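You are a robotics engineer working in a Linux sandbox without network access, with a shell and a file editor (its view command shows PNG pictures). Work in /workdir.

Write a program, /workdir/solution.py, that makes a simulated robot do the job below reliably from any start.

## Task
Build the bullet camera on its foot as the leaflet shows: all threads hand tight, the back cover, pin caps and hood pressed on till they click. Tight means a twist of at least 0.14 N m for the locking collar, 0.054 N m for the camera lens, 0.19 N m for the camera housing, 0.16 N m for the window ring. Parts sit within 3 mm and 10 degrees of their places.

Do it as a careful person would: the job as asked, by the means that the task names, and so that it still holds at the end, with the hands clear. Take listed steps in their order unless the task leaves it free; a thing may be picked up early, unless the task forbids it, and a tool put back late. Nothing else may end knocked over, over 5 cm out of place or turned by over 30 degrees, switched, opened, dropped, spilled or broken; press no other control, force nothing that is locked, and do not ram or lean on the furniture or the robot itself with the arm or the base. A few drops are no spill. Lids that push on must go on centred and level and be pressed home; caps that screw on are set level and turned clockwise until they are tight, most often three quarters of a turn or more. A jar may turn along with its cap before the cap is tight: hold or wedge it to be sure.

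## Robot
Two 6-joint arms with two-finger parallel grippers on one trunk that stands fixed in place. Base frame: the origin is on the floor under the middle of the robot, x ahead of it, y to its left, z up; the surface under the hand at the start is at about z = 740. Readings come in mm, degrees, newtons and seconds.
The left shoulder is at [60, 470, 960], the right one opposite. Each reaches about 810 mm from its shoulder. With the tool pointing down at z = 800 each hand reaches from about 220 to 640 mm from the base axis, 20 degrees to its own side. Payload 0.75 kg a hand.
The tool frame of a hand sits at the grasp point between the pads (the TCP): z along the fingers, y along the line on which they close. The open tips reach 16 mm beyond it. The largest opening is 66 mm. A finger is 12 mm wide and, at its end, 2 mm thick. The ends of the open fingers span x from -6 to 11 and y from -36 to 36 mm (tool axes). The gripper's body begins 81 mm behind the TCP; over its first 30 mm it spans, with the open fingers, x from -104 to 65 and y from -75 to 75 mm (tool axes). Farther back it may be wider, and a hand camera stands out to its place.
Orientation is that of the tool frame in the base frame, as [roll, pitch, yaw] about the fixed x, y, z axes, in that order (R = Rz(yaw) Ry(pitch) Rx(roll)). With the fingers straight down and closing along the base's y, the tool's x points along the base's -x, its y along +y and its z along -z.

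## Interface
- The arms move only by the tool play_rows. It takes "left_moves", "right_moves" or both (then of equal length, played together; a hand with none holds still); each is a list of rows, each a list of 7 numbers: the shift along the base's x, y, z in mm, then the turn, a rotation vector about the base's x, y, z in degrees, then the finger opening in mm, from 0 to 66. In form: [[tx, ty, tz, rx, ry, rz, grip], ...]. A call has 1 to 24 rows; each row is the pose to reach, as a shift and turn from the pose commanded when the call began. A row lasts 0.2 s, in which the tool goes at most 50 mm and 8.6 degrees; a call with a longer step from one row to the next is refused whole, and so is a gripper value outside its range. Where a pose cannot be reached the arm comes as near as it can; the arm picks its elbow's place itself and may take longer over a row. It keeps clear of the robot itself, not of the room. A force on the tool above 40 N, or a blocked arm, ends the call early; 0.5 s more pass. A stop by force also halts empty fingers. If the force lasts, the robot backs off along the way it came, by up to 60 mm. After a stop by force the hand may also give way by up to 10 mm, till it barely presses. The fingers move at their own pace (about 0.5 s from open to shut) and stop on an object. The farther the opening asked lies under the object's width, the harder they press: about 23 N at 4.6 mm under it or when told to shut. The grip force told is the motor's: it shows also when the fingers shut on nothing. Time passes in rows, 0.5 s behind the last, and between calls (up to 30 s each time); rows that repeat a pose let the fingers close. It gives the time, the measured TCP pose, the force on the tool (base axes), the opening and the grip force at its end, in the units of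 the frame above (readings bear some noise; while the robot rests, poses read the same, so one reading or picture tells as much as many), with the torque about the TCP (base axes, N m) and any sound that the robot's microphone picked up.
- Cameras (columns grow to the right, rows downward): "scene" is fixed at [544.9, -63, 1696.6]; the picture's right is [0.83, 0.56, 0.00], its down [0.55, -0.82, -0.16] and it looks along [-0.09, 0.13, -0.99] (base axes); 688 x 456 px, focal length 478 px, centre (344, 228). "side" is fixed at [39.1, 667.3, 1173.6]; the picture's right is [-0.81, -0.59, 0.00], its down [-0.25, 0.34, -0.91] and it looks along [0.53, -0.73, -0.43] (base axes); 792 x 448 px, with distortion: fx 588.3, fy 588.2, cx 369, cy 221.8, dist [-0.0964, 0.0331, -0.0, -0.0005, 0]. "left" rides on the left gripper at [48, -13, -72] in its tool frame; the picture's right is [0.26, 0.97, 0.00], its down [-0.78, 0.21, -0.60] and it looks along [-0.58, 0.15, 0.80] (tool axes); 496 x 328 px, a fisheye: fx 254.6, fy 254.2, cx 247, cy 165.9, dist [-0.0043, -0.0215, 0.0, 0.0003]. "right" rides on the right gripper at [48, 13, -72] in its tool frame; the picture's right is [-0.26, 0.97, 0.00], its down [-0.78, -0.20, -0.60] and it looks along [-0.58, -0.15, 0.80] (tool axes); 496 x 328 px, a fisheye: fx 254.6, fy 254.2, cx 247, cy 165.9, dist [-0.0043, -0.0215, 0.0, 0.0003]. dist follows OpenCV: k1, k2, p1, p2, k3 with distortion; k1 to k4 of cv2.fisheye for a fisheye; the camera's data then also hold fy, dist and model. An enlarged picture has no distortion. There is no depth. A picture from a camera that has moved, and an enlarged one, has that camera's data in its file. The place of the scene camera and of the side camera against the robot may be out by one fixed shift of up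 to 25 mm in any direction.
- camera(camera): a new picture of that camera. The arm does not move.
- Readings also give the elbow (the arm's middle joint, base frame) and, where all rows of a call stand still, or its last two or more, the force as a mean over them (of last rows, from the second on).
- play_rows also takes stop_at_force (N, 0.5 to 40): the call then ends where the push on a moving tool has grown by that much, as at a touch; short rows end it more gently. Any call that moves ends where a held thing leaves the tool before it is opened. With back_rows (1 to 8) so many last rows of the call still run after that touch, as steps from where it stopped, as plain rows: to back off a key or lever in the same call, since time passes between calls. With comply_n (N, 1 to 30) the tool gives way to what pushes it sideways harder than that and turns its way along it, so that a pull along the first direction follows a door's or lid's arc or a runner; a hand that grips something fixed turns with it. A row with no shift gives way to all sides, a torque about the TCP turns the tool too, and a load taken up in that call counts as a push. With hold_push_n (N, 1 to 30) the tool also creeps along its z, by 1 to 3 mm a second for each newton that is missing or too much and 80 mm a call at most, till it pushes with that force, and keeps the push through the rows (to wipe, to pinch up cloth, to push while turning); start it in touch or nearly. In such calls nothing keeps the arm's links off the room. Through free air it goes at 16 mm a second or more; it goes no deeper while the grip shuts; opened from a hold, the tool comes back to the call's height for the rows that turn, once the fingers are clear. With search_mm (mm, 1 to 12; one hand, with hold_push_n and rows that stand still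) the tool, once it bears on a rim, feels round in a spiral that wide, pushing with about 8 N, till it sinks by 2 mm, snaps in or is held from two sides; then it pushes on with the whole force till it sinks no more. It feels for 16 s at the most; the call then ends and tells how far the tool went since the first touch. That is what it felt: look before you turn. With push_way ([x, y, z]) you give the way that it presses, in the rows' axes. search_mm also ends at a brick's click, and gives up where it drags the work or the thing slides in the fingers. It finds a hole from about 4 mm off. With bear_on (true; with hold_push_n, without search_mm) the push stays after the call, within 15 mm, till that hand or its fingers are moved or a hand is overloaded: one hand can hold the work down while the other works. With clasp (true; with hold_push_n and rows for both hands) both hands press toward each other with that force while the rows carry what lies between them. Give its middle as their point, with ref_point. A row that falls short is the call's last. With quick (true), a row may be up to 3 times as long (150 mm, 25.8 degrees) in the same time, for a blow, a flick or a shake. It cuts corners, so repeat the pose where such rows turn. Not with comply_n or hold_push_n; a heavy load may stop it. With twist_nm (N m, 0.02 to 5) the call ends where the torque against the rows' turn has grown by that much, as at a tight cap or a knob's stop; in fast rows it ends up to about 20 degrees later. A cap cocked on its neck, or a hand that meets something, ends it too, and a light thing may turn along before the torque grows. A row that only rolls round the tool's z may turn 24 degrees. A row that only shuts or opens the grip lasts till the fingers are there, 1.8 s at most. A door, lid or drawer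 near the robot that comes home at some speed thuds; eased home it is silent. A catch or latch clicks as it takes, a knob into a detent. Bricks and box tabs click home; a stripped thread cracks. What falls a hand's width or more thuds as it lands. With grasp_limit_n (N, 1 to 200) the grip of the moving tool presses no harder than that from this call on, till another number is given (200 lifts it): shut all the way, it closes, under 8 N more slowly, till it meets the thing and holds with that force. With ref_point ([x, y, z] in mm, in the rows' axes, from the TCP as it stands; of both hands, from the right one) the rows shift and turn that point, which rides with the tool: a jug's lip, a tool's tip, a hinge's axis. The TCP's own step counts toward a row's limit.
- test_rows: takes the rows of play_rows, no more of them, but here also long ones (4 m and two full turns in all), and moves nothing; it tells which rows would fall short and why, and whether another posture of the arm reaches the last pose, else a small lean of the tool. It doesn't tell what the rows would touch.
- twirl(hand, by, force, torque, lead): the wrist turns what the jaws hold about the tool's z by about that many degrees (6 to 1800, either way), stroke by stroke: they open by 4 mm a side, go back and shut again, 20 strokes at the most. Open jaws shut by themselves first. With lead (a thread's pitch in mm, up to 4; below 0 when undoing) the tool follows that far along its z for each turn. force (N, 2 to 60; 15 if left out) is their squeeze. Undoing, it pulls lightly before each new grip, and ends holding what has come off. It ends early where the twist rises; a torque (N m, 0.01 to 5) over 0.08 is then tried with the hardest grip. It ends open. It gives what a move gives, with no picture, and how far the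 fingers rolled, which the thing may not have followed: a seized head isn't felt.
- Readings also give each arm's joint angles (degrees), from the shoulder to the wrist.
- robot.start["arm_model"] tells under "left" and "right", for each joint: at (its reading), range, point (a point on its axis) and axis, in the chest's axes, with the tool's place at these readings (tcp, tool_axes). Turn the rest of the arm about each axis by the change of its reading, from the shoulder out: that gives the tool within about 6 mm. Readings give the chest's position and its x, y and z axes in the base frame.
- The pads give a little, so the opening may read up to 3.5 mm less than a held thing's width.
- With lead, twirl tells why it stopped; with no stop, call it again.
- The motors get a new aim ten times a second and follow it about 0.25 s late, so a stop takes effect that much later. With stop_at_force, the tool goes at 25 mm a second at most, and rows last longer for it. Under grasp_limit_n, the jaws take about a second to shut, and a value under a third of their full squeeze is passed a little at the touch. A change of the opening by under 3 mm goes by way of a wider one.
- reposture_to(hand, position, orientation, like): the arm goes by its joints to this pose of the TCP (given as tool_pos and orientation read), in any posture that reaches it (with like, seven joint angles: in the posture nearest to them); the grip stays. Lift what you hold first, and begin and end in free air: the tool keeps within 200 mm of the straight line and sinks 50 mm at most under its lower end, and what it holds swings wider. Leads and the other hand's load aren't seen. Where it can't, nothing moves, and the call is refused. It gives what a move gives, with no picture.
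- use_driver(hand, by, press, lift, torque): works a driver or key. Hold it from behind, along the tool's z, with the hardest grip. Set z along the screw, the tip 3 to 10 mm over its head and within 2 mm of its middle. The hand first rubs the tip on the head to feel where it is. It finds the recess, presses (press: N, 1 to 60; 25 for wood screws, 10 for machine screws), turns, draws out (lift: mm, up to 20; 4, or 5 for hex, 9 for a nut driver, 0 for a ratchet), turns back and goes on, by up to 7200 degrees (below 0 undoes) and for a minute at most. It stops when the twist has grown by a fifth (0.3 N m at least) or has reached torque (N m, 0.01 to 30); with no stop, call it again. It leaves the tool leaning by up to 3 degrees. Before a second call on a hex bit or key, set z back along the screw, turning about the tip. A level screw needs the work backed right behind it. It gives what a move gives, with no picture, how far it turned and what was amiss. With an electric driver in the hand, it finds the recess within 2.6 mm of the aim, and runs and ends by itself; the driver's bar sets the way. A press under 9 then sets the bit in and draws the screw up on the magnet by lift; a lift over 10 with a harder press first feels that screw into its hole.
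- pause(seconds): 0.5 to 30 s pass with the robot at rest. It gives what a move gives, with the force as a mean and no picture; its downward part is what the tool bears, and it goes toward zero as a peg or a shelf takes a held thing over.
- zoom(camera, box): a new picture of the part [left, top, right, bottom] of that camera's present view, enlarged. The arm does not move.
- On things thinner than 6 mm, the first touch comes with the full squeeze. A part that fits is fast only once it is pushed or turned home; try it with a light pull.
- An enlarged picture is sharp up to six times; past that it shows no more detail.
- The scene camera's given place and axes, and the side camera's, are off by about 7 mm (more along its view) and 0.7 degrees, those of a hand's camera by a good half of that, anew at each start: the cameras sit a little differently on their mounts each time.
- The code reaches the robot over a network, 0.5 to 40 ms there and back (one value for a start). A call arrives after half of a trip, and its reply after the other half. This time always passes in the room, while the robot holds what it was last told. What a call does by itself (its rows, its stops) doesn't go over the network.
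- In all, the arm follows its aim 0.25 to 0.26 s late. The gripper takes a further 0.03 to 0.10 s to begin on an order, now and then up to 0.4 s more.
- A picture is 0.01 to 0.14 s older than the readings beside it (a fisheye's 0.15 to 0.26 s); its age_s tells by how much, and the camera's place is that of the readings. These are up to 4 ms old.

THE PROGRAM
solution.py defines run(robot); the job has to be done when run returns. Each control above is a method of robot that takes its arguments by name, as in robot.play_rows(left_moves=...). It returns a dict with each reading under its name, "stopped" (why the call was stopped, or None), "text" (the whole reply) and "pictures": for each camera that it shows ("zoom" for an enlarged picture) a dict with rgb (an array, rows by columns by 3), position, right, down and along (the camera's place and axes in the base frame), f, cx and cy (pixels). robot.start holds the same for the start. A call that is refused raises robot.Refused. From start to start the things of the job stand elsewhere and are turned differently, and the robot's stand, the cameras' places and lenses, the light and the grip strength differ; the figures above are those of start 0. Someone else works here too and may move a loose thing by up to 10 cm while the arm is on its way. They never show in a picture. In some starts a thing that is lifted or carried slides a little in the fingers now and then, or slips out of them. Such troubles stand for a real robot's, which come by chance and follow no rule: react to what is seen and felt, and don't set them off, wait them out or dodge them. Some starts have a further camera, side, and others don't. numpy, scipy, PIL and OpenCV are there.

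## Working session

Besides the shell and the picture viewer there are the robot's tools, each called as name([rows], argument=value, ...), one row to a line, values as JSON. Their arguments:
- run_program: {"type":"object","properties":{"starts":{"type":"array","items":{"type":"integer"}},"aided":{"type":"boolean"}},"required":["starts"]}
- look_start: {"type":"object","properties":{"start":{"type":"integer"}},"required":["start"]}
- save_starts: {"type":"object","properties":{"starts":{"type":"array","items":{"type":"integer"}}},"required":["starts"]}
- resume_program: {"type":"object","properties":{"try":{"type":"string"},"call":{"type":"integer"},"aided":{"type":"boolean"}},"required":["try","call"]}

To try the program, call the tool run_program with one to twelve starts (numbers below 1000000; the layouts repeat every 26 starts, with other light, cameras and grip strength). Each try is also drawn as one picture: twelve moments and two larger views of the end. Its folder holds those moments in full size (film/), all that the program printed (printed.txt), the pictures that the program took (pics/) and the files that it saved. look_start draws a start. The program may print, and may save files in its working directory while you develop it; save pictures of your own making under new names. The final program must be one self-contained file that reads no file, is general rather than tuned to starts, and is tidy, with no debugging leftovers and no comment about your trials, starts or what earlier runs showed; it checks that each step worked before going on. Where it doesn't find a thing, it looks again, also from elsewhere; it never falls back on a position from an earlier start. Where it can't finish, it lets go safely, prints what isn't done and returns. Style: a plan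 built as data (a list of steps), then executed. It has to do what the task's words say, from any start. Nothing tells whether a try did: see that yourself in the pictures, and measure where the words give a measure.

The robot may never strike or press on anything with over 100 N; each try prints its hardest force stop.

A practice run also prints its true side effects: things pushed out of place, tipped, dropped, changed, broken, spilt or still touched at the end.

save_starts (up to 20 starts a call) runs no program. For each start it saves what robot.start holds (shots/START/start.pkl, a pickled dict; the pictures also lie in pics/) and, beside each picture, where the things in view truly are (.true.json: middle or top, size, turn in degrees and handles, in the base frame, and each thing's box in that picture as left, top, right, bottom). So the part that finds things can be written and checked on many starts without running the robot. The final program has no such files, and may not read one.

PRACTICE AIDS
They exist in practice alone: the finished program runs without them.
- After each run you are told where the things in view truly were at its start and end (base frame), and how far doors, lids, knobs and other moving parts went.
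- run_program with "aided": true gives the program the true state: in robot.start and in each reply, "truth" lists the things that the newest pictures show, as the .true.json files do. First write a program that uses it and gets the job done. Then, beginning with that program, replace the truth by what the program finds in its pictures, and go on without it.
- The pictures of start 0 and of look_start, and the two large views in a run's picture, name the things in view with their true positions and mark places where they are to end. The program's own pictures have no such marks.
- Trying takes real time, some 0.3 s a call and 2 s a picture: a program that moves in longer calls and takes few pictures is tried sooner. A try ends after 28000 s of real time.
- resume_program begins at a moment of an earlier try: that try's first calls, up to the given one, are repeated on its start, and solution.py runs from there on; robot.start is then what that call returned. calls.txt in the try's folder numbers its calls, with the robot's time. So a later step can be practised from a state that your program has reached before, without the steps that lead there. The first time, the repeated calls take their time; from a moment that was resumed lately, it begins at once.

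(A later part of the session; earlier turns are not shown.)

```bash
cd /workdir && cat dev/x_t.py && cat dev/build.py && wc -l src/*.py solution.py
```

```text
import os
START=int(os.getcwd().split('start')[-1])
def run2(robot):
    b=Builder(robot); b.robot=robot; G['b']=b; b.K=kit_origin(robot)
    log('===== -1 survey'); b.take_stock(); log('missing',b.missing()); log('===== 0 clear')
    for attempt in range(3):
        try:
            if attempt: b.recover(PLAN[0],attempt)
            b.clear_ahead()
            for p in b.loose():
                if p.rolls and p.T[2,3]<0:
                    for _ in range(3):
                        leg=b.any_leg(last_step(p.kind),[p]); dbg('plan',leg)
                        if b.pick(leg): b.put_aside(leg.arm); break
            break
        except Trouble as e: log('TROUBLE',e)
    leave(b,PLAN[0]); log('===== 99',robot.last.get('time'))
import sys,glob,os
src=sorted(glob.glob('/workdir/src/*.py'))
def cat(files): return '\n\n'.join(open(f).read().rstrip()+'\n' for f in files)
lib=[f for f in src if not os.path.basename(f).startswith('z_')]
open('/workdir/dev/lib.py','w').write(cat(lib))
if len(sys.argv)>1:
    extra=[f for f in src if os.path.basename(f).startswith('z_')] if sys.argv[1]=='final' else sys.argv[1:]
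    open('/workdir/solution.py','w').write(cat(lib+extra))
    90 src/a_maths.py
   164 src/b_shapes.py
   108 src/c_parts.py
   207 src/d_vision.py
    61 src/e_kinematics.py
    94 src/f_calibration.py
    46 src/g_gripper.py
   258 src/h_arm.py
   116 src/i_bench.py
   119 src/j_planning.py
   239 src/j_seeing.py
    81 src/k1_bench.py
   111 src/k2_finding.py
   235 src/k3_handling.py
   461 src/l_fitting.py
    49 src/m_plan.py
    11 src/z_run.py
  2573 solution.py
  5023 total
```

```bash
cd /workdir && cat src/k3_handling.py
```

```text
# ---------------------------------------------------------------- handling parts

@dataclass
class Leg:
    """One carry of a part: its grasp at the start, and the pose in which it is to end."""
    cost: float
    part: Part
    arm: Arm
    tool: np.ndarray
    width: float
    opening: float
    goal: np.ndarray
    last: bool
    rough: bool = False                     # whether the fingers may take the part askew


class Handler(Finder):
    """Takes parts up and sets them down."""

    def free_spots(self, part, terrain):
        """Places on the mat, within reach of both arms, with the most room round them."""
        between = np.mean([arm.model.base[:2, 3] for arm in self.arms], 0)
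        xs, ys = np.meshgrid(np.arange(MAT[0][0] + 40, -50, 8), between[1] + np.arange(-180, 181, 8))
        spots = np.c_[xs.ravel(), ys.ravel(), 0 * xs.ravel()]
        room = cv2.distanceTransform((terrain.heights < 1).astype(np.uint8), cv2.DIST_L2, 5)[terrain.cells(spots)]
        room -= KINDS[part.kind].width / 2
        scores = np.minimum(room, 45) - 0.12 * np.abs(spots[:, 1] - between[1]) - 0.03 * spots[:, 0]
        chosen = []
        for i in np.argsort(-scores):
            if len(chosen) < 2 and room[i] > 10 and all(norm(spots[i] - spot) > 50 for spot in chosen):
                chosen.append(spots[i])
        return chosen

    def rests(self, part, terrain):
        """The poses in which a part can be laid down to be taken anew, the upright ones first."""
        if part.kind in STANDS:
            return [pose(STANDS[part.kind])]
        turns = [np.eye(3)] + [rot(rot(UP * yaw)[:, 0] * KINDS[part.kind].lying[0]) for yaw in range(0, 360, 45)]
        spots = np.array(self.free_spots(part, terrain))
        return [pose(origin, R) for R in turns for origin in rested(part.kind, R, spots)] if len(spots) else []

    def holds(self, part, T, terrain):
        kind = KINDS[part.kind]
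        climb = min(5.5, kind.width / 3) if abs(T[2, 2]) < 0.5 else 5.5
        return self.wary(holds(self.arms, part.kind, T, terrain, length(part.kind) - kind.height + 25, (13, 7), climb))

    def wary(self, table):
        """Make the grasps dearer that are like one that has failed."""
        for arm, tool in self.failures:
            steps = inv(tool) @ table.poses
            alike = (norm(steps[..., :3, 3], axis=-1) < 15) & (np.trace(steps, axis1=-2, axis2=-1) > 3.85)
            table.costs[self.arms.index(arm)] += 3 * alike
        return table

    def rough_legs(self, part, terrain):
        """Carries of a small lying part to the open mat, in any grip from above: even one across its corners."""
        kind, legs = KINDS[part.kind], []
        frames = [pose(part.middle)] + [pose(spot + UP * kind.width / 2) for spot in self.free_spots(part, terrain)]
        spares = kind.width + 6, kind.width + 2
        start, *ends = [self.wary(holds(self.arms, part.kind, T @ lift(-kind.height), terrain, 25, spares, 2.5)) for T in frames]
        for T, end in zip(frames[1:], ends):
            cost, (arm, *cell), last = cheapest_leg(start.costs, end.costs, 0)
            goal = T @ turn(z=YAWS[last] - YAWS[cell[1]]) @ inv(frames[0]) @ part.T
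            legs.append(Leg(cost + 20, part, self.arms[arm], start.poses[tuple(cell)], kind.width, start.openings[tuple(cell)], goal, False, True))
        return legs

    def plan(self, part, target, finish, relay=False):
        """The next carry on the way to the target pose, where finish is the table of costs; with relay, one to a rest."""
        symmetry, terrain = KINDS[part.kind].symmetry, self.terrain(part)
        start, stops = self.holds(part, part.T, terrain), [(finish, 0.0)]

        def leg(goal, end, further):
            cost, (arm, *cell), last = cheapest_leg(start.costs, end, symmetry)
            tool, width, opening = (table[tuple(cell)] for table in (start.poses, start.widths, start.openings))
            goal = goal @ turn(z=YAWS[last] - YAWS[cell[1]])
            return Leg(cost + further, part, self.arms[arm], tool, width, opening, goal, end is finish)

        best = leg(target, finish, np.inf if relay else 0.0)
        for T in self.rests(part, terrain):
            upright = T[2, 2] > 0.99
            detour = KINDS[part.kind].detour * (1 if upright else 1.5)
            if best.cost > start.costs.min() + finish.min() + detour:
                table = self.holds(part, T, terrain).costs
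                for i in range(len(YAWS) // symmetry if symmetry and upright else 1):
                    turned = np.roll(table, -i, -1)
                    further = detour + min(cheapest_leg(turned, end, symmetry)[0] + rest for end, rest in stops[:1 if upright else None])
                    best = min(best, leg(T @ turn(z=YAWS[i]), turned, further), key=lambda leg: leg.cost)
                    if upright and i % 3 == 0:
                        stops.append((turned, further))
        if part.rolls and start.costs.min() > 7:
            best = min([best, *self.rough_legs(part, terrain)], key=lambda leg: leg.cost)
        return best

    def close_look(self, arm, part):
        """Correct the pose of a part that lies before the fingers."""
        self.sight(arm)
        view = arm.view(part.middle, 20 + 0.6 * max(KINDS[part.kind].width, length(part.kind)))
        upright = abs(part.T[2, 2]) > 0.999
        for search in (4, 12):
            quality, T = polish(part.kind, [view], part.T, (3, 3, 0.7), 0.5 if upright else 2, self.screens(part), search)
            dbg("seen", part.kind, Fit(T, quality, 0, None, np.zeros((1, 3))), part.T, [view])
            if quality > 0.45:
                part.T = right_way_round(part.kind, [view], T)
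                return
        raise Lost(f"the {part.kind} is not where it was")

    def pick(self, leg):
        """Take a part as the leg says; returns False if it has to be planned anew."""
        arm, part = leg.arm, leg.part
        grasp, before = inv(part.T) @ leg.tool, part.T
        up = unit(UP - leg.tool[:3, 1] * leg.tool[2, 1])
        over = ((part.points - apply(leg.tool, GRIP)) @ up).max() + 6
        arm.opening = leg.opening
        self.travel(arm, within_reach(arm, pose(up * (over + 6)) @ leg.tool @ lift(-12)))
        self.close_look(arm, part)
        change = gap(before, part.T)
        if norm(change[:3]) > 6 or norm(change[3:]) > 10:
            return False
        tool = part.T @ grasp
        point, back = apply(tool, GRIP), leeway(part.kind, part.T, tool)
        if back.any():
            arm.glide(pose(back + up * (over + 3)) @ tool)
            arm.glide(pose(back + up * 4) @ tool)
            arm.settle(point + back + UP, across=0.6)
            for share in (0.7, 0.45, 0.2):
                arm.nudge(point + share * back + UP)
        elif leg.opening - leg.width < 11 or self.terrain(part).room(tool[None], int(leg.opening)) < 6:
            arm.glide(pose(up * (over + 3)) @ tool)
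            arm.settle(point + up * over, across=0.6, band=(-1.5, 3))
            if up[2] < 0.995:
                arm.glide(pose(up * 4) @ tool)
            arm.lower(point + 3 * up)
        else:
            arm.glide(pose(up * 4) @ tool)
        if arm.settle(point, across=0.8, band=(-0.9, 0.9)):
            arm.close(KINDS[part.kind].squeeze)
            dbg("closed", arm.width, -arm.miss(point))
        if not leg.width - 3 < arm.width < (leg.opening - 4 if leg.rough else leg.width + 1):
            self.failures.append((arm, tool))
            self.withdraw(arm, part, leg.opening, over + 10)
            return False
        arm.take(part, leg.width)
        arm.glide(within_reach(arm, lift(20) @ arm.T))
        return True

    def sweep(self, part):
        """Roll a small lying part out of a tight place with the side of the shut fingers; returns whether it could be tried."""
        if not part.rolls:
            return False
        radius, terrain, tip = KINDS[part.kind].width / 2, self.terrain(part), TIP - (3, 0, 0)
        angles = itertools.product(range(-120, 121, 5), range(10, 46, 3), range(-40, 41, 10))
        tools = np.array([tool_pose(part.middle + UP * radius, *angle) for angle in angles]) @ pose(-tip)
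        ways = np.vstack([side * unit(tools[:, :3, 1] * (1, 1, 0)) for side in (-1, 1)])
        paths = np.array([np.vstack([tools, tools])] * 5)
        paths[..., :3, 3] += ways * np.array([-radius - 2.5, 0, 20, 45, 70])[:, None, None]
        costs = np.array([strain(arm, paths[0]) + strain(arm, paths[-1]) for arm in self.arms])
        costs[:, terrain.above(part.middle + 70 * ways, 6) < 0] = np.inf
        for tools in paths:
            fine = np.flatnonzero(np.isfinite(costs).any(0))
            costs[:, fine[terrain.room(tools[fine], 0) == 0]] = np.inf
        hand, best = np.unravel_index(costs.argmin(), costs.shape)
        if not np.isfinite(costs[hand, best]):
            return False
        arm, tool, way, before = self.arms[hand], paths[0, best], ways[best], part.middle
        dbg("sweep", arm.hand, costs[hand, best], way, arm.model.joints(tool))
        arm.opening = opening_for(part.kind, 20)
        self.travel(arm, within_reach(arm, lift(20) @ tool @ lift(-10)))
        self.close_look(arm, part)
        tool = pose(part.middle - before) @ tool
        arm.grip(0, grasp_limit_n=FULL)
        arm.glide(lift(7) @ tool)
        arm.settle(apply(tool, tip) + 4 * UP, tip, across=0.7, band=(-1.5, 2))
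        arm.lower(apply(tool, tip) - UP, tip, tries=2)
        for distance in range(2, 78, 3):
            arm.nudge(apply(tool, tip) + distance * way - UP * min(distance / 10, radius - 2), tip)
            dbg("swept", distance, apply(arm.T, tip), arm.reading("force"))
        arm.glide(lift(25) @ arm.T)
        part.T = pose(75 * way) @ part.T
        if not self.inspect(part):
            raise Lost(f"the {part.kind} has rolled away")
        return True

    def measure_held(self, arm, views):
        """Find from pictures how the part sits in the fingers."""
        part = arm.held
        others = self.screens(part)
        found = held_pose(part.kind, views, part.T, arm.T @ pose(GRIP), others)
        dbg("held", part.kind, found, part.T, views)
        if found.share < 0.3:
            raise Trouble(f"the {part.kind} does not sit in the fingers as it should")
        if not KINDS[part.kind].symmetry:
            found.T[:3, :3] = swing(part.T[:3, 2], found.T[:3, 2]) @ part.T[:3, :3]
        part.T, arm.hold = found.T, inv(arm.T) @ found.T

    def withdraw(self, arm, part, opening, rise):
        """Open the fingers and take them away from the part."""
        arm.grip(opening)
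        tool, back = arm.T, leeway(part.kind, part.T, arm.T)
        for share in (0.3, 0.6, 1) if back.any() else ():
            arm.nudge(apply(tool, GRIP) + share * back)
        arm.glide(within_reach(arm, pose(back + rise * unit(UP - tool[:3, 1] * tool[2, 1])) @ tool))

    def let_go(self, arm, spare, rise):
        part, arm.held = arm.held, None
        part.T = arm.T @ arm.hold
        self.withdraw(arm, part, min(WIDEST, round(arm.span + spare)), rise)

    def set_down(self, arm, goal):
        part = arm.held
        self.travel(arm, lift(14) @ goal @ inv(arm.hold))
        self.sight(arm)
        middle = apply(arm.T @ arm.hold, UP * length(part.kind) / 2)
        with contextlib.suppress(Trouble):
            self.measure_held(arm, [arm.view(middle, 16 + 0.55 * max(KINDS[part.kind].width, length(part.kind)))])
        if within_limits(arm, goal @ inv(arm.hold), 4):
            arm.glide(lift(5) @ goal @ inv(arm.hold))
        point = arm.hold[:3, 3]
        if part.kind in STANDS:
            arm.settle(goal[:3, 3] + 4 * UP, point, across=0.8, band=(-2, 2))
        arm.lower(np.r_[apply(arm.T, point)[:2], goal[2, 3] - 0.5], point)
        self.let_go(arm, 16, length(part.kind) - KINDS[part.kind].height + 20)
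        part.T = pose((*part.T[:2, 3], goal[2, 3]), swing(part.T[:3, 2], goal[:3, 2]) @ part.T[:3, :3])
        if goal[2, 2] < 0.99 and not self.inspect(part):
            raise Lost(f"the {part.kind} has rolled away")

    def put_aside(self, arm):
        """Lay the held part down in the easiest way."""
        part, terrain = arm.held, self.terrain()
        goals = np.array([T @ turn(z=yaw) for T in self.rests(part, terrain) for yaw in YAWS])
        tools = goals @ inv(arm.hold)
        costs = strain(arm, tools) + 4 * (goals[:, 2, 2] < 0.99) + 3 * (1 + tools[:, 2, 2])
        costs += 20 * (terrain.room(lift(1) @ tools, int(min(WIDEST, arm.span + 16))) == 0)
        if not np.isfinite(costs).any():
            raise Trouble(f"the {part.kind} cannot be laid down")
        self.set_down(arm, goals[costs.argmin()])
```

run_program(starts=[18,44,70,4,30], aided=true)

```text
start 18: the program ran to its end; ended at 430 s after 276 calls; force stops 0; side effects: none; picture: runs/041_start18/film.png
truly, at the start (base frame, mm): sealing ring middle [575.0, 151.0, 760.0], turned -90.0 degrees; power board middle [485.0, 155.0, 763.0], turned -90.0 degrees; sensor board middle [395.0, 155.0, 763.0], turned -90.0 degrees; infrared board middle [395.0, 75.0, 762.0], turned -90.0 degrees; locking collar middle [455.0, -87.0, 756.0], turned -102.0 degrees; back cover middle [433.0, 238.0, 778.0], turned 83.0 degrees; camera lens middle [542.0, -373.0, 763.0], turned -88.0 degrees; pin cap middle [437.0, 82.0, 756.0], turned 178.0 degrees; pin cap middle [344.0, -109.0, 756.0], turned -46.0 degrees; camera housing middle [575.0, 10.0, 777.0], turned -7.0 degrees; window ring middle [566.0, -253.0, 758.0], turned 13.0 degrees; sun hood middle [327.0, -201.0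, 773.0], turned 158.0 degrees; camera kit board middle [480.0, -80.0, 752.0], turned -90.0 degrees; camera foot middle [530.0, -80.0, 771.0], turned -90.0 degrees
truly, at the end (base frame, mm): sealing ring middle [575.0, 151.0, 760.0], turned -90.0 degrees; power board middle [485.0, 155.0, 763.0], turned -90.0 degrees; sensor board middle [395.0, 155.0, 763.0], turned -90.0 degrees; infrared board middle [395.0, 75.0, 762.0], turned -90.0 degrees; short spacer middle [362.0, 5.0, 755.0], turned 141.0 degrees; locking collar middle [455.0, -87.0, 756.0], turned -102.0 degrees; back cover middle [433.0, 238.0, 778.0], turned 83.0 degrees; camera lens middle [542.0, -373.0, 763.0], turned -88.0 degrees; pin cap middle [437.0, 82.0, 756.0], turned 178.0 degrees; pin cap middle [344.0, -109.0, 756.0], turned -46.0 degrees; camera housing middle [575.0, 10.0, 777.0], turned -7.0 degrees; window ring middle [566.0, -253.0, 758.0], turned 12.0 degrees; sun hood middle [327.0, -201.0, 773.0], turned 158.0 degrees; red t-shirt middle [420.0, -570.0, 773.0], its own corners (two of the hem, then the upper outer ends) [[403.0, -436.0, 758.0], [396.0, -555.0, 812.0], [543.0, -476.0, 746.0], [333.0, -484.0, 789.0]], the middle of its top edge [459.0, -696.0, 757.0], 14% lying open; grey washing basket middle [430.0, -576.0, 760.0], turned -90.0 degrees; teal t-shirt middle [674.0, 401.0, 772.0], its own corners (two of the hem, then the upper outer ends) [[648.0, 552.0, 749.0], [667.0, 406.0, 806.0], [795.0, 494.0, 745.0], [589.0, 485.0, 786.0]], the middle of its top edge [711.0, 270.0, 752.0], 15% lying open

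start 44: the program ran to its end; ended at 312 s after 211 calls; force stops 0; side effects: none; picture: runs/041_start44/film.png
truly, at the start (base frame, mm): sealing ring middle [575.0, 151.0, 760.0], turned -90.0 degrees; power board middle [485.0, 155.0, 763.0], turned -90.0 degrees; sensor board middle [395.0, 155.0, 763.0], turned -90.0 degrees; infrared board middle [395.0, 75.0, 762.0], turned -90.0 degrees; short spacer middle [612.0, -46.0, 755.0], turned 77.0 degrees; short spacer middle [650.0, -63.0, 744.0], turned -93.0 degrees; short spacer middle [493.0, -403.0, 745.0], turned -48.0 degrees; locking collar middle [455.0, -87.0, 756.0], turned -102.0 degrees; back cover middle [433.0, 238.0, 778.0], turned 83.0 degrees; camera lens middle [542.0, -373.0, 763.0], turned -88.0 degrees; pin cap middle [344.0, -109.0, 756.0], turned -46.0 degrees; camera housing middle [575.0, 10.0, 777.0], turned -7.0 degrees; window ring middle [566.0, -253.0, 758.0], turned 13.0 degrees; sun hood middle [327.0, -201.0, 773.0], turned 158.0 degrees; camera kit board middle [480.0, -80.0, 752.0], turned -90.0 degrees; camera foot middle [530.0, -80.0, 771.0], turned -90.0 degrees
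truly, at the end (base frame, mm): sealing ring middle [575.0, 151.0, 760.0], turned -90.0 degrees; power board middle [485.0, 155.0, 763.0], turned -90.0 degrees; sensor board middle [395.0, 155.0, 763.0], turned -90.0 degrees; infrared board middle [395.0, 75.0, 762.0], turned -90.0 degrees; short spacer middle [361.0, 3.0, 755.0], turned 140.0 degrees; short spacer middle [416.0, -5.0, 755.0], turned 27.0 degrees; short spacer middle [493.0, -403.0, 745.0], turned -48.0 degrees; locking collar middle [455.0, -87.0, 756.0], turned -102.0 degrees; back cover middle [433.0, 238.0, 778.0], turned 83.0 degrees; camera lens middle [542.0, -373.0, 763.0], turned -88.0 degrees; pin cap middle [437.0, 82.0, 756.0], turned 178.0 degrees; pin cap middle [344.0, -109.0, 756.0], turned -46.0 degrees; camera housing middle [575.0, 10.0, 777.0], turned -7.0 degrees; window ring middle [566.0, -253.0, 758.0], turned 13.0 degrees; sun hood middle [327.0, -201.0, 773.0], turned 158.0 degrees; red t-shirt middle [420.0, -570.0, 773.0], its own corners (two of the hem, then the upper outer ends) [[403.0, -436.0, 758.0], [397.0, -555.0, 812.0], [543.0, -476.0, 746.0], [333.0, -484.0, 789.0]], the middle of its top edge [460.0, -696.0, 757.0], 14% lying open

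start 70: the program ran to its end; ended at 249 s after 172 calls; force stops 0; side effects: none; picture: runs/041_start70/film.png
truly, at the start (base frame, mm): sealing ring middle [575.0, 151.0, 760.0], turned -90.0 degrees; power board middle [485.0, 155.0, 763.0], turned -90.0 degrees; sensor board middle [395.0, 155.0, 763.0], turned -90.0 degrees; infrared board middle [395.0, 75.0, 762.0], turned -90.0 degrees; short spacer middle [612.0, -46.0, 755.0], turned 77.0 degrees; short spacer middle [650.0, -63.0, 744.0], turned -93.0 degrees; short spacer middle [647.0, -201.0, 745.0], turned -21.0 degrees; short spacer middle [493.0, -403.0, 745.0], turned -48.0 degrees; locking collar middle [455.0, -87.0, 756.0], turned -102.0 degrees; back cover middle [433.0, 238.0, 778.0], turned 83.0 degrees; camera lens middle [542.0, -373.0, 763.0], turned -88.0 degrees; pin cap middle [437.0, 82.0, 756.0], turned 178.0 degrees; pin cap middle [344.0, -109.0, 756.0], turned -46.0 degrees; camera housing middle [575.0, 10.0, 777.0], turned -7.0 degrees; window ring middle [566.0, -253.0, 758.0], turned 13.0 degrees; sun hood middle [327.0, -201.0, 773.0], turned 158.0 degrees
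truly, at the end (base frame, mm): sealing ring middle [575.0, 151.0, 760.0], turned -90.0 degrees; power board middle [485.0, 155.0, 763.0], turned -90.0 degrees; sensor board middle [395.0, 155.0, 763.0], turned -90.0 degrees; infrared board middle [395.0, 75.0, 762.0], turned -90.0 degrees; short spacer middle [363.0, 3.0, 755.0], turned 145.0 degrees; short spacer middle [668.0, -143.0, 744.0], turned -151.0 degrees; short spacer middle [647.0, -201.0, 745.0], turned -21.0 degrees; short spacer middle [493.0, -403.0, 745.0], turned -48.0 degrees; locking collar middle [455.0, -87.0, 756.0], turned -102.0 degrees; back cover middle [433.0, 238.0, 778.0], turned 83.0 degrees; camera lens middle [542.0, -373.0, 763.0], turned -88.0 degrees; pin cap middle [437.0, 82.0, 756.0], turned 178.0 degrees; pin cap middle [344.0, -109.0, 756.0], turned -46.0 degrees; camera housing middle [575.0, 10.0, 777.0], turned -7.0 degrees; window ring middle [566.0, -253.0, 758.0], turned 12.0 degrees; sun hood middle [327.0, -201.0, 773.0], turned 158.0 degrees

start 4: the program ran to its end; ended at 359 s after 225 calls; force stops 0; side effects: none; picture: runs/041_start4/film.png
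truly, at the start (base frame, mm): sealing ring middle [575.0, 301.0, 760.0], turned -90.0 degrees; power board middle [485.0, 305.0, 763.0], turned -90.0 degrees; sensor board middle [395.0, 305.0, 763.0], turned -90.0 degrees; infrared board middle [395.0, 225.0, 762.0], turned -90.0 degrees; short spacer middle [294.0, 366.0, 745.0], turned -104.0 degrees; short spacer middle [418.0, -8.0, 755.0], turned 90.0 degrees; short spacer middle [326.0, -121.0, 755.0], turned 46.0 degrees; short spacer middle [582.0, 44.0, 755.0], turned 52.0 degrees; locking collar middle [503.0, 9.0, 756.0], turned 158.0 degrees; back cover middle [291.0, 187.0, 769.0], turned 56.0 degrees; camera lens middle [679.0, -187.0, 748.0], turned -17.0 degrees; pin cap middle [312.0, 260.0, 744.0], turned -81.0 degrees; pin cap middle [626.0, -222.0, 756.0], turned -178.0 degrees; camera housing middle [305.0, -32.0, 774.0], turned -165.0 degrees; window ring middle [491.0, -72.0, 758.0], turned -3.0 degrees; sun hood middle [535.0, -210.0, 773.0], turned -4.0 degrees
truly, at the end (base frame, mm): sealing ring middle [575.0, 301.0, 760.0], turned -90.0 degrees; power board middle [485.0, 305.0, 763.0], turned -90.0 degrees; sensor board middle [395.0, 305.0, 763.0], turned -90.0 degrees; infrared board middle [395.0, 225.0, 762.0], turned -90.0 degrees; short spacer middle [294.0, 366.0, 745.0], turned -104.0 degrees; short spacer middle [418.0, -8.0, 755.0], turned 90.0 degrees; short spacer middle [326.0, -121.0, 755.0], turned 46.0 degrees; short spacer middle [373.0, 21.0, 755.0], turned -47.0 degrees; locking collar middle [503.0, 9.0, 756.0], turned 158.0 degrees; back cover middle [291.0, 187.0, 769.0], turned 56.0 degrees; camera lens middle [679.0, -187.0, 748.0], turned -17.0 degrees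; pin cap middle [312.0, 260.0, 744.0], turned -81.0 degrees; pin cap middle [626.0, -222.0, 756.0], turned -178.0 degrees; camera housing middle [305.0, -32.0, 774.0], turned -165.0 degrees; window ring middle [491.0, -72.0, 758.0], turned -3.0 degrees; sun hood middle [535.0, -210.0, 773.0], turned -4.0 degrees

start 30: the program ran to its end; ended at 374 s after 224 calls; force stops 0; side effects: none; picture: runs/041_start30/film.png
truly, at the start (base frame, mm): sealing ring middle [575.0, 301.0, 760.0], turned -90.0 degrees; power board middle [485.0, 305.0, 763.0], turned -90.0 degrees; sensor board middle [395.0, 305.0, 763.0], turned -90.0 degrees; infrared board middle [395.0, 225.0, 762.0], turned -90.0 degrees; short spacer middle [294.0, 366.0, 745.0], turned -104.0 degrees; short spacer middle [418.0, -8.0, 755.0], turned 90.0 degrees; short spacer middle [326.0, -121.0, 755.0], turned 46.0 degrees; short spacer middle [582.0, 44.0, 755.0], turned 52.0 degrees; locking collar middle [503.0, 9.0, 756.0], turned 158.0 degrees; back cover middle [291.0, 187.0, 769.0], turned 56.0 degrees; camera lens middle [679.0, -187.0, 748.0], turned -17.0 degrees; pin cap middle [312.0, 260.0, 744.0], turned -81.0 degrees; pin cap middle [626.0, -222.0, 756.0], turned -178.0 degrees; camera housing middle [305.0, -32.0, 774.0], turned -165.0 degrees; window ring middle [491.0, -72.0, 758.0], turned -3.0 degrees; sun hood middle [535.0, -210.0, 773.0], turned -4.0 degrees
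truly, at the end (base frame, mm): sealing ring middle [575.0, 301.0, 760.0], turned -90.0 degrees; power board middle [485.0, 305.0, 763.0], turned -90.0 degrees; sensor board middle [395.0, 305.0, 763.0], turned -90.0 degrees; infrared board middle [395.0, 225.0, 762.0], turned -90.0 degrees; short spacer middle [294.0, 366.0, 745.0], turned -104.0 degrees; short spacer middle [418.0, -8.0, 755.0], turned 90.0 degrees; short spacer middle [326.0, -121.0, 755.0], turned 46.0 degrees; short spacer middle [370.0, 29.0, 755.0], turned -56.0 degrees; locking collar middle [503.0, 9.0, 756.0], turned 158.0 degrees; back cover middle [291.0, 187.0, 769.0], turned 56.0 degrees; camera lens middle [394.0, -68.0, 758.0], turned -91.0 degrees; pin cap middle [433.0, 43.0, 754.0], turned 88.0 degrees; pin cap middle [626.0, -222.0, 756.0], turned -178.0 degrees; camera housing middle [305.0, -32.0, 774.0], turned -165.0 degrees; window ring middle [491.0, -72.0, 758.0], turned -3.0 degrees; sun hood middle [535.0, -210.0, 773.0], turned -4.0 degrees
```

```bash
cd /workdir && for s in 18 44 70 4 30; do echo "=== $s"; grep -E "=====|sweep|plan|closed|TROUBLE|missing|failed" runs/041_start$s/log.txt | cut -c1-260 | head -40; done
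```

```text
=== 18
===== -1 survey
missing []
===== 0 clear
plan spacer [83. 34.  6.] tilt 0 cost 10.3 right lean 35 grasp 35 w 9.0 22.0 to [-170.   84.    0.] t0 t 194.9
closed 7.6 [0.38 0.79 0.47]
sweep right 7.9 [ 0.19 -0.98 -0.  ] [36.61 66.7  44.46 -4.04 25.94 30.08]
TROUBLE the spacer has rolled away
===== 99 429.5
=== 44
===== -1 survey
missing []
===== 0 clear
plan spacer [83. 34.  6.] tilt 0 cost 10.4 right lean 35 grasp 35 w 9.0 22.0 to [-170.   84.    0.] t0 t 168.9
closed 7.7 [ 0.46 -0.5  -1.37]
sweep right 7.75 [ 0.19 -0.98 -0.  ] [36.63 66.65 44.46 -3.85 26.02 29.98]
plan spacer [134. -59.  -5.] tilt 86 cost 15.2 right lean 42 grasp -45 w 9.0 22.0 to [-114.   76.    0.] t0 t 262.1
closed 7.5 [-0.48 -0.05  1.45]
===== 99 311.7
=== 70
===== -1 survey
missing []
===== 0 clear
plan spacer [83. 34.  6.] tilt 0 cost 10.3 right lean 35 grasp 35 w 9.0 22.0 to [-170.   83.    0.] t0 t 160.3
closed 7.5 [ 0.74 -0.47  1.43]
sweep right 8.13 [ 0.19 -0.98 -0.  ] [36.67 66.79 44.27 -3.99 26.05 30.1 ]
    leg=b.any_leg(last_step(p.kind),[p]); dbg('plan',leg)
    l=a[0]; G_=inv(l.part.T)@l.tool; log('plan',l.part.kind,l.part.middle.round(),'tilt %.0f'%angle(l.part.T[:3,2],UP),'cost %.1f'%l.cost,l.arm.hand,'lean %.0f grasp %.0f'%(angle(l.tool[:3,2],-UP),angle(G_[:3,2],-UP)*np.sign(-G_[2,0])),'w',l.width,l.opening,'L
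=== 4
===== -1 survey
missing []
===== 0 clear
plan spacer [ 52. -26.   6.] tilt 0 cost 10.4 left lean 30 grasp 30 w 9.0 22.0 to [-162.  -49.    0.] t0 t 310.4
closed 7.8 [ 0.93 -0.17  0.28]
===== 99 359.0
=== 30
===== -1 survey
missing []
===== 0 clear
plan spacer [ 52. -26.   6.] tilt 0 cost 10.4 left lean 30 grasp 30 w 9.0 22.0 to [-162.  -42.    0.] t0 t 221.0
closed 7.8 [-0.84  1.26 -1.02]
plan cap [-218.  190.   -6.] tilt 91 cost 26.8 left lean 5 grasp 87 w 9 24.0 to [-92. -26.   5.] t91 t 260.5
closed 7.8 [-1.14  0.36 -0.02]
plan lens [ 149. -257.    0.] tilt 88 cost 16.1 right lean 29 grasp 110 w 16.0 29.0 to [-138. -150.    8.] t90 t 311.2
closed 14.4 [-1.62 -0.85  0.4 ]
===== 99 374.2
```

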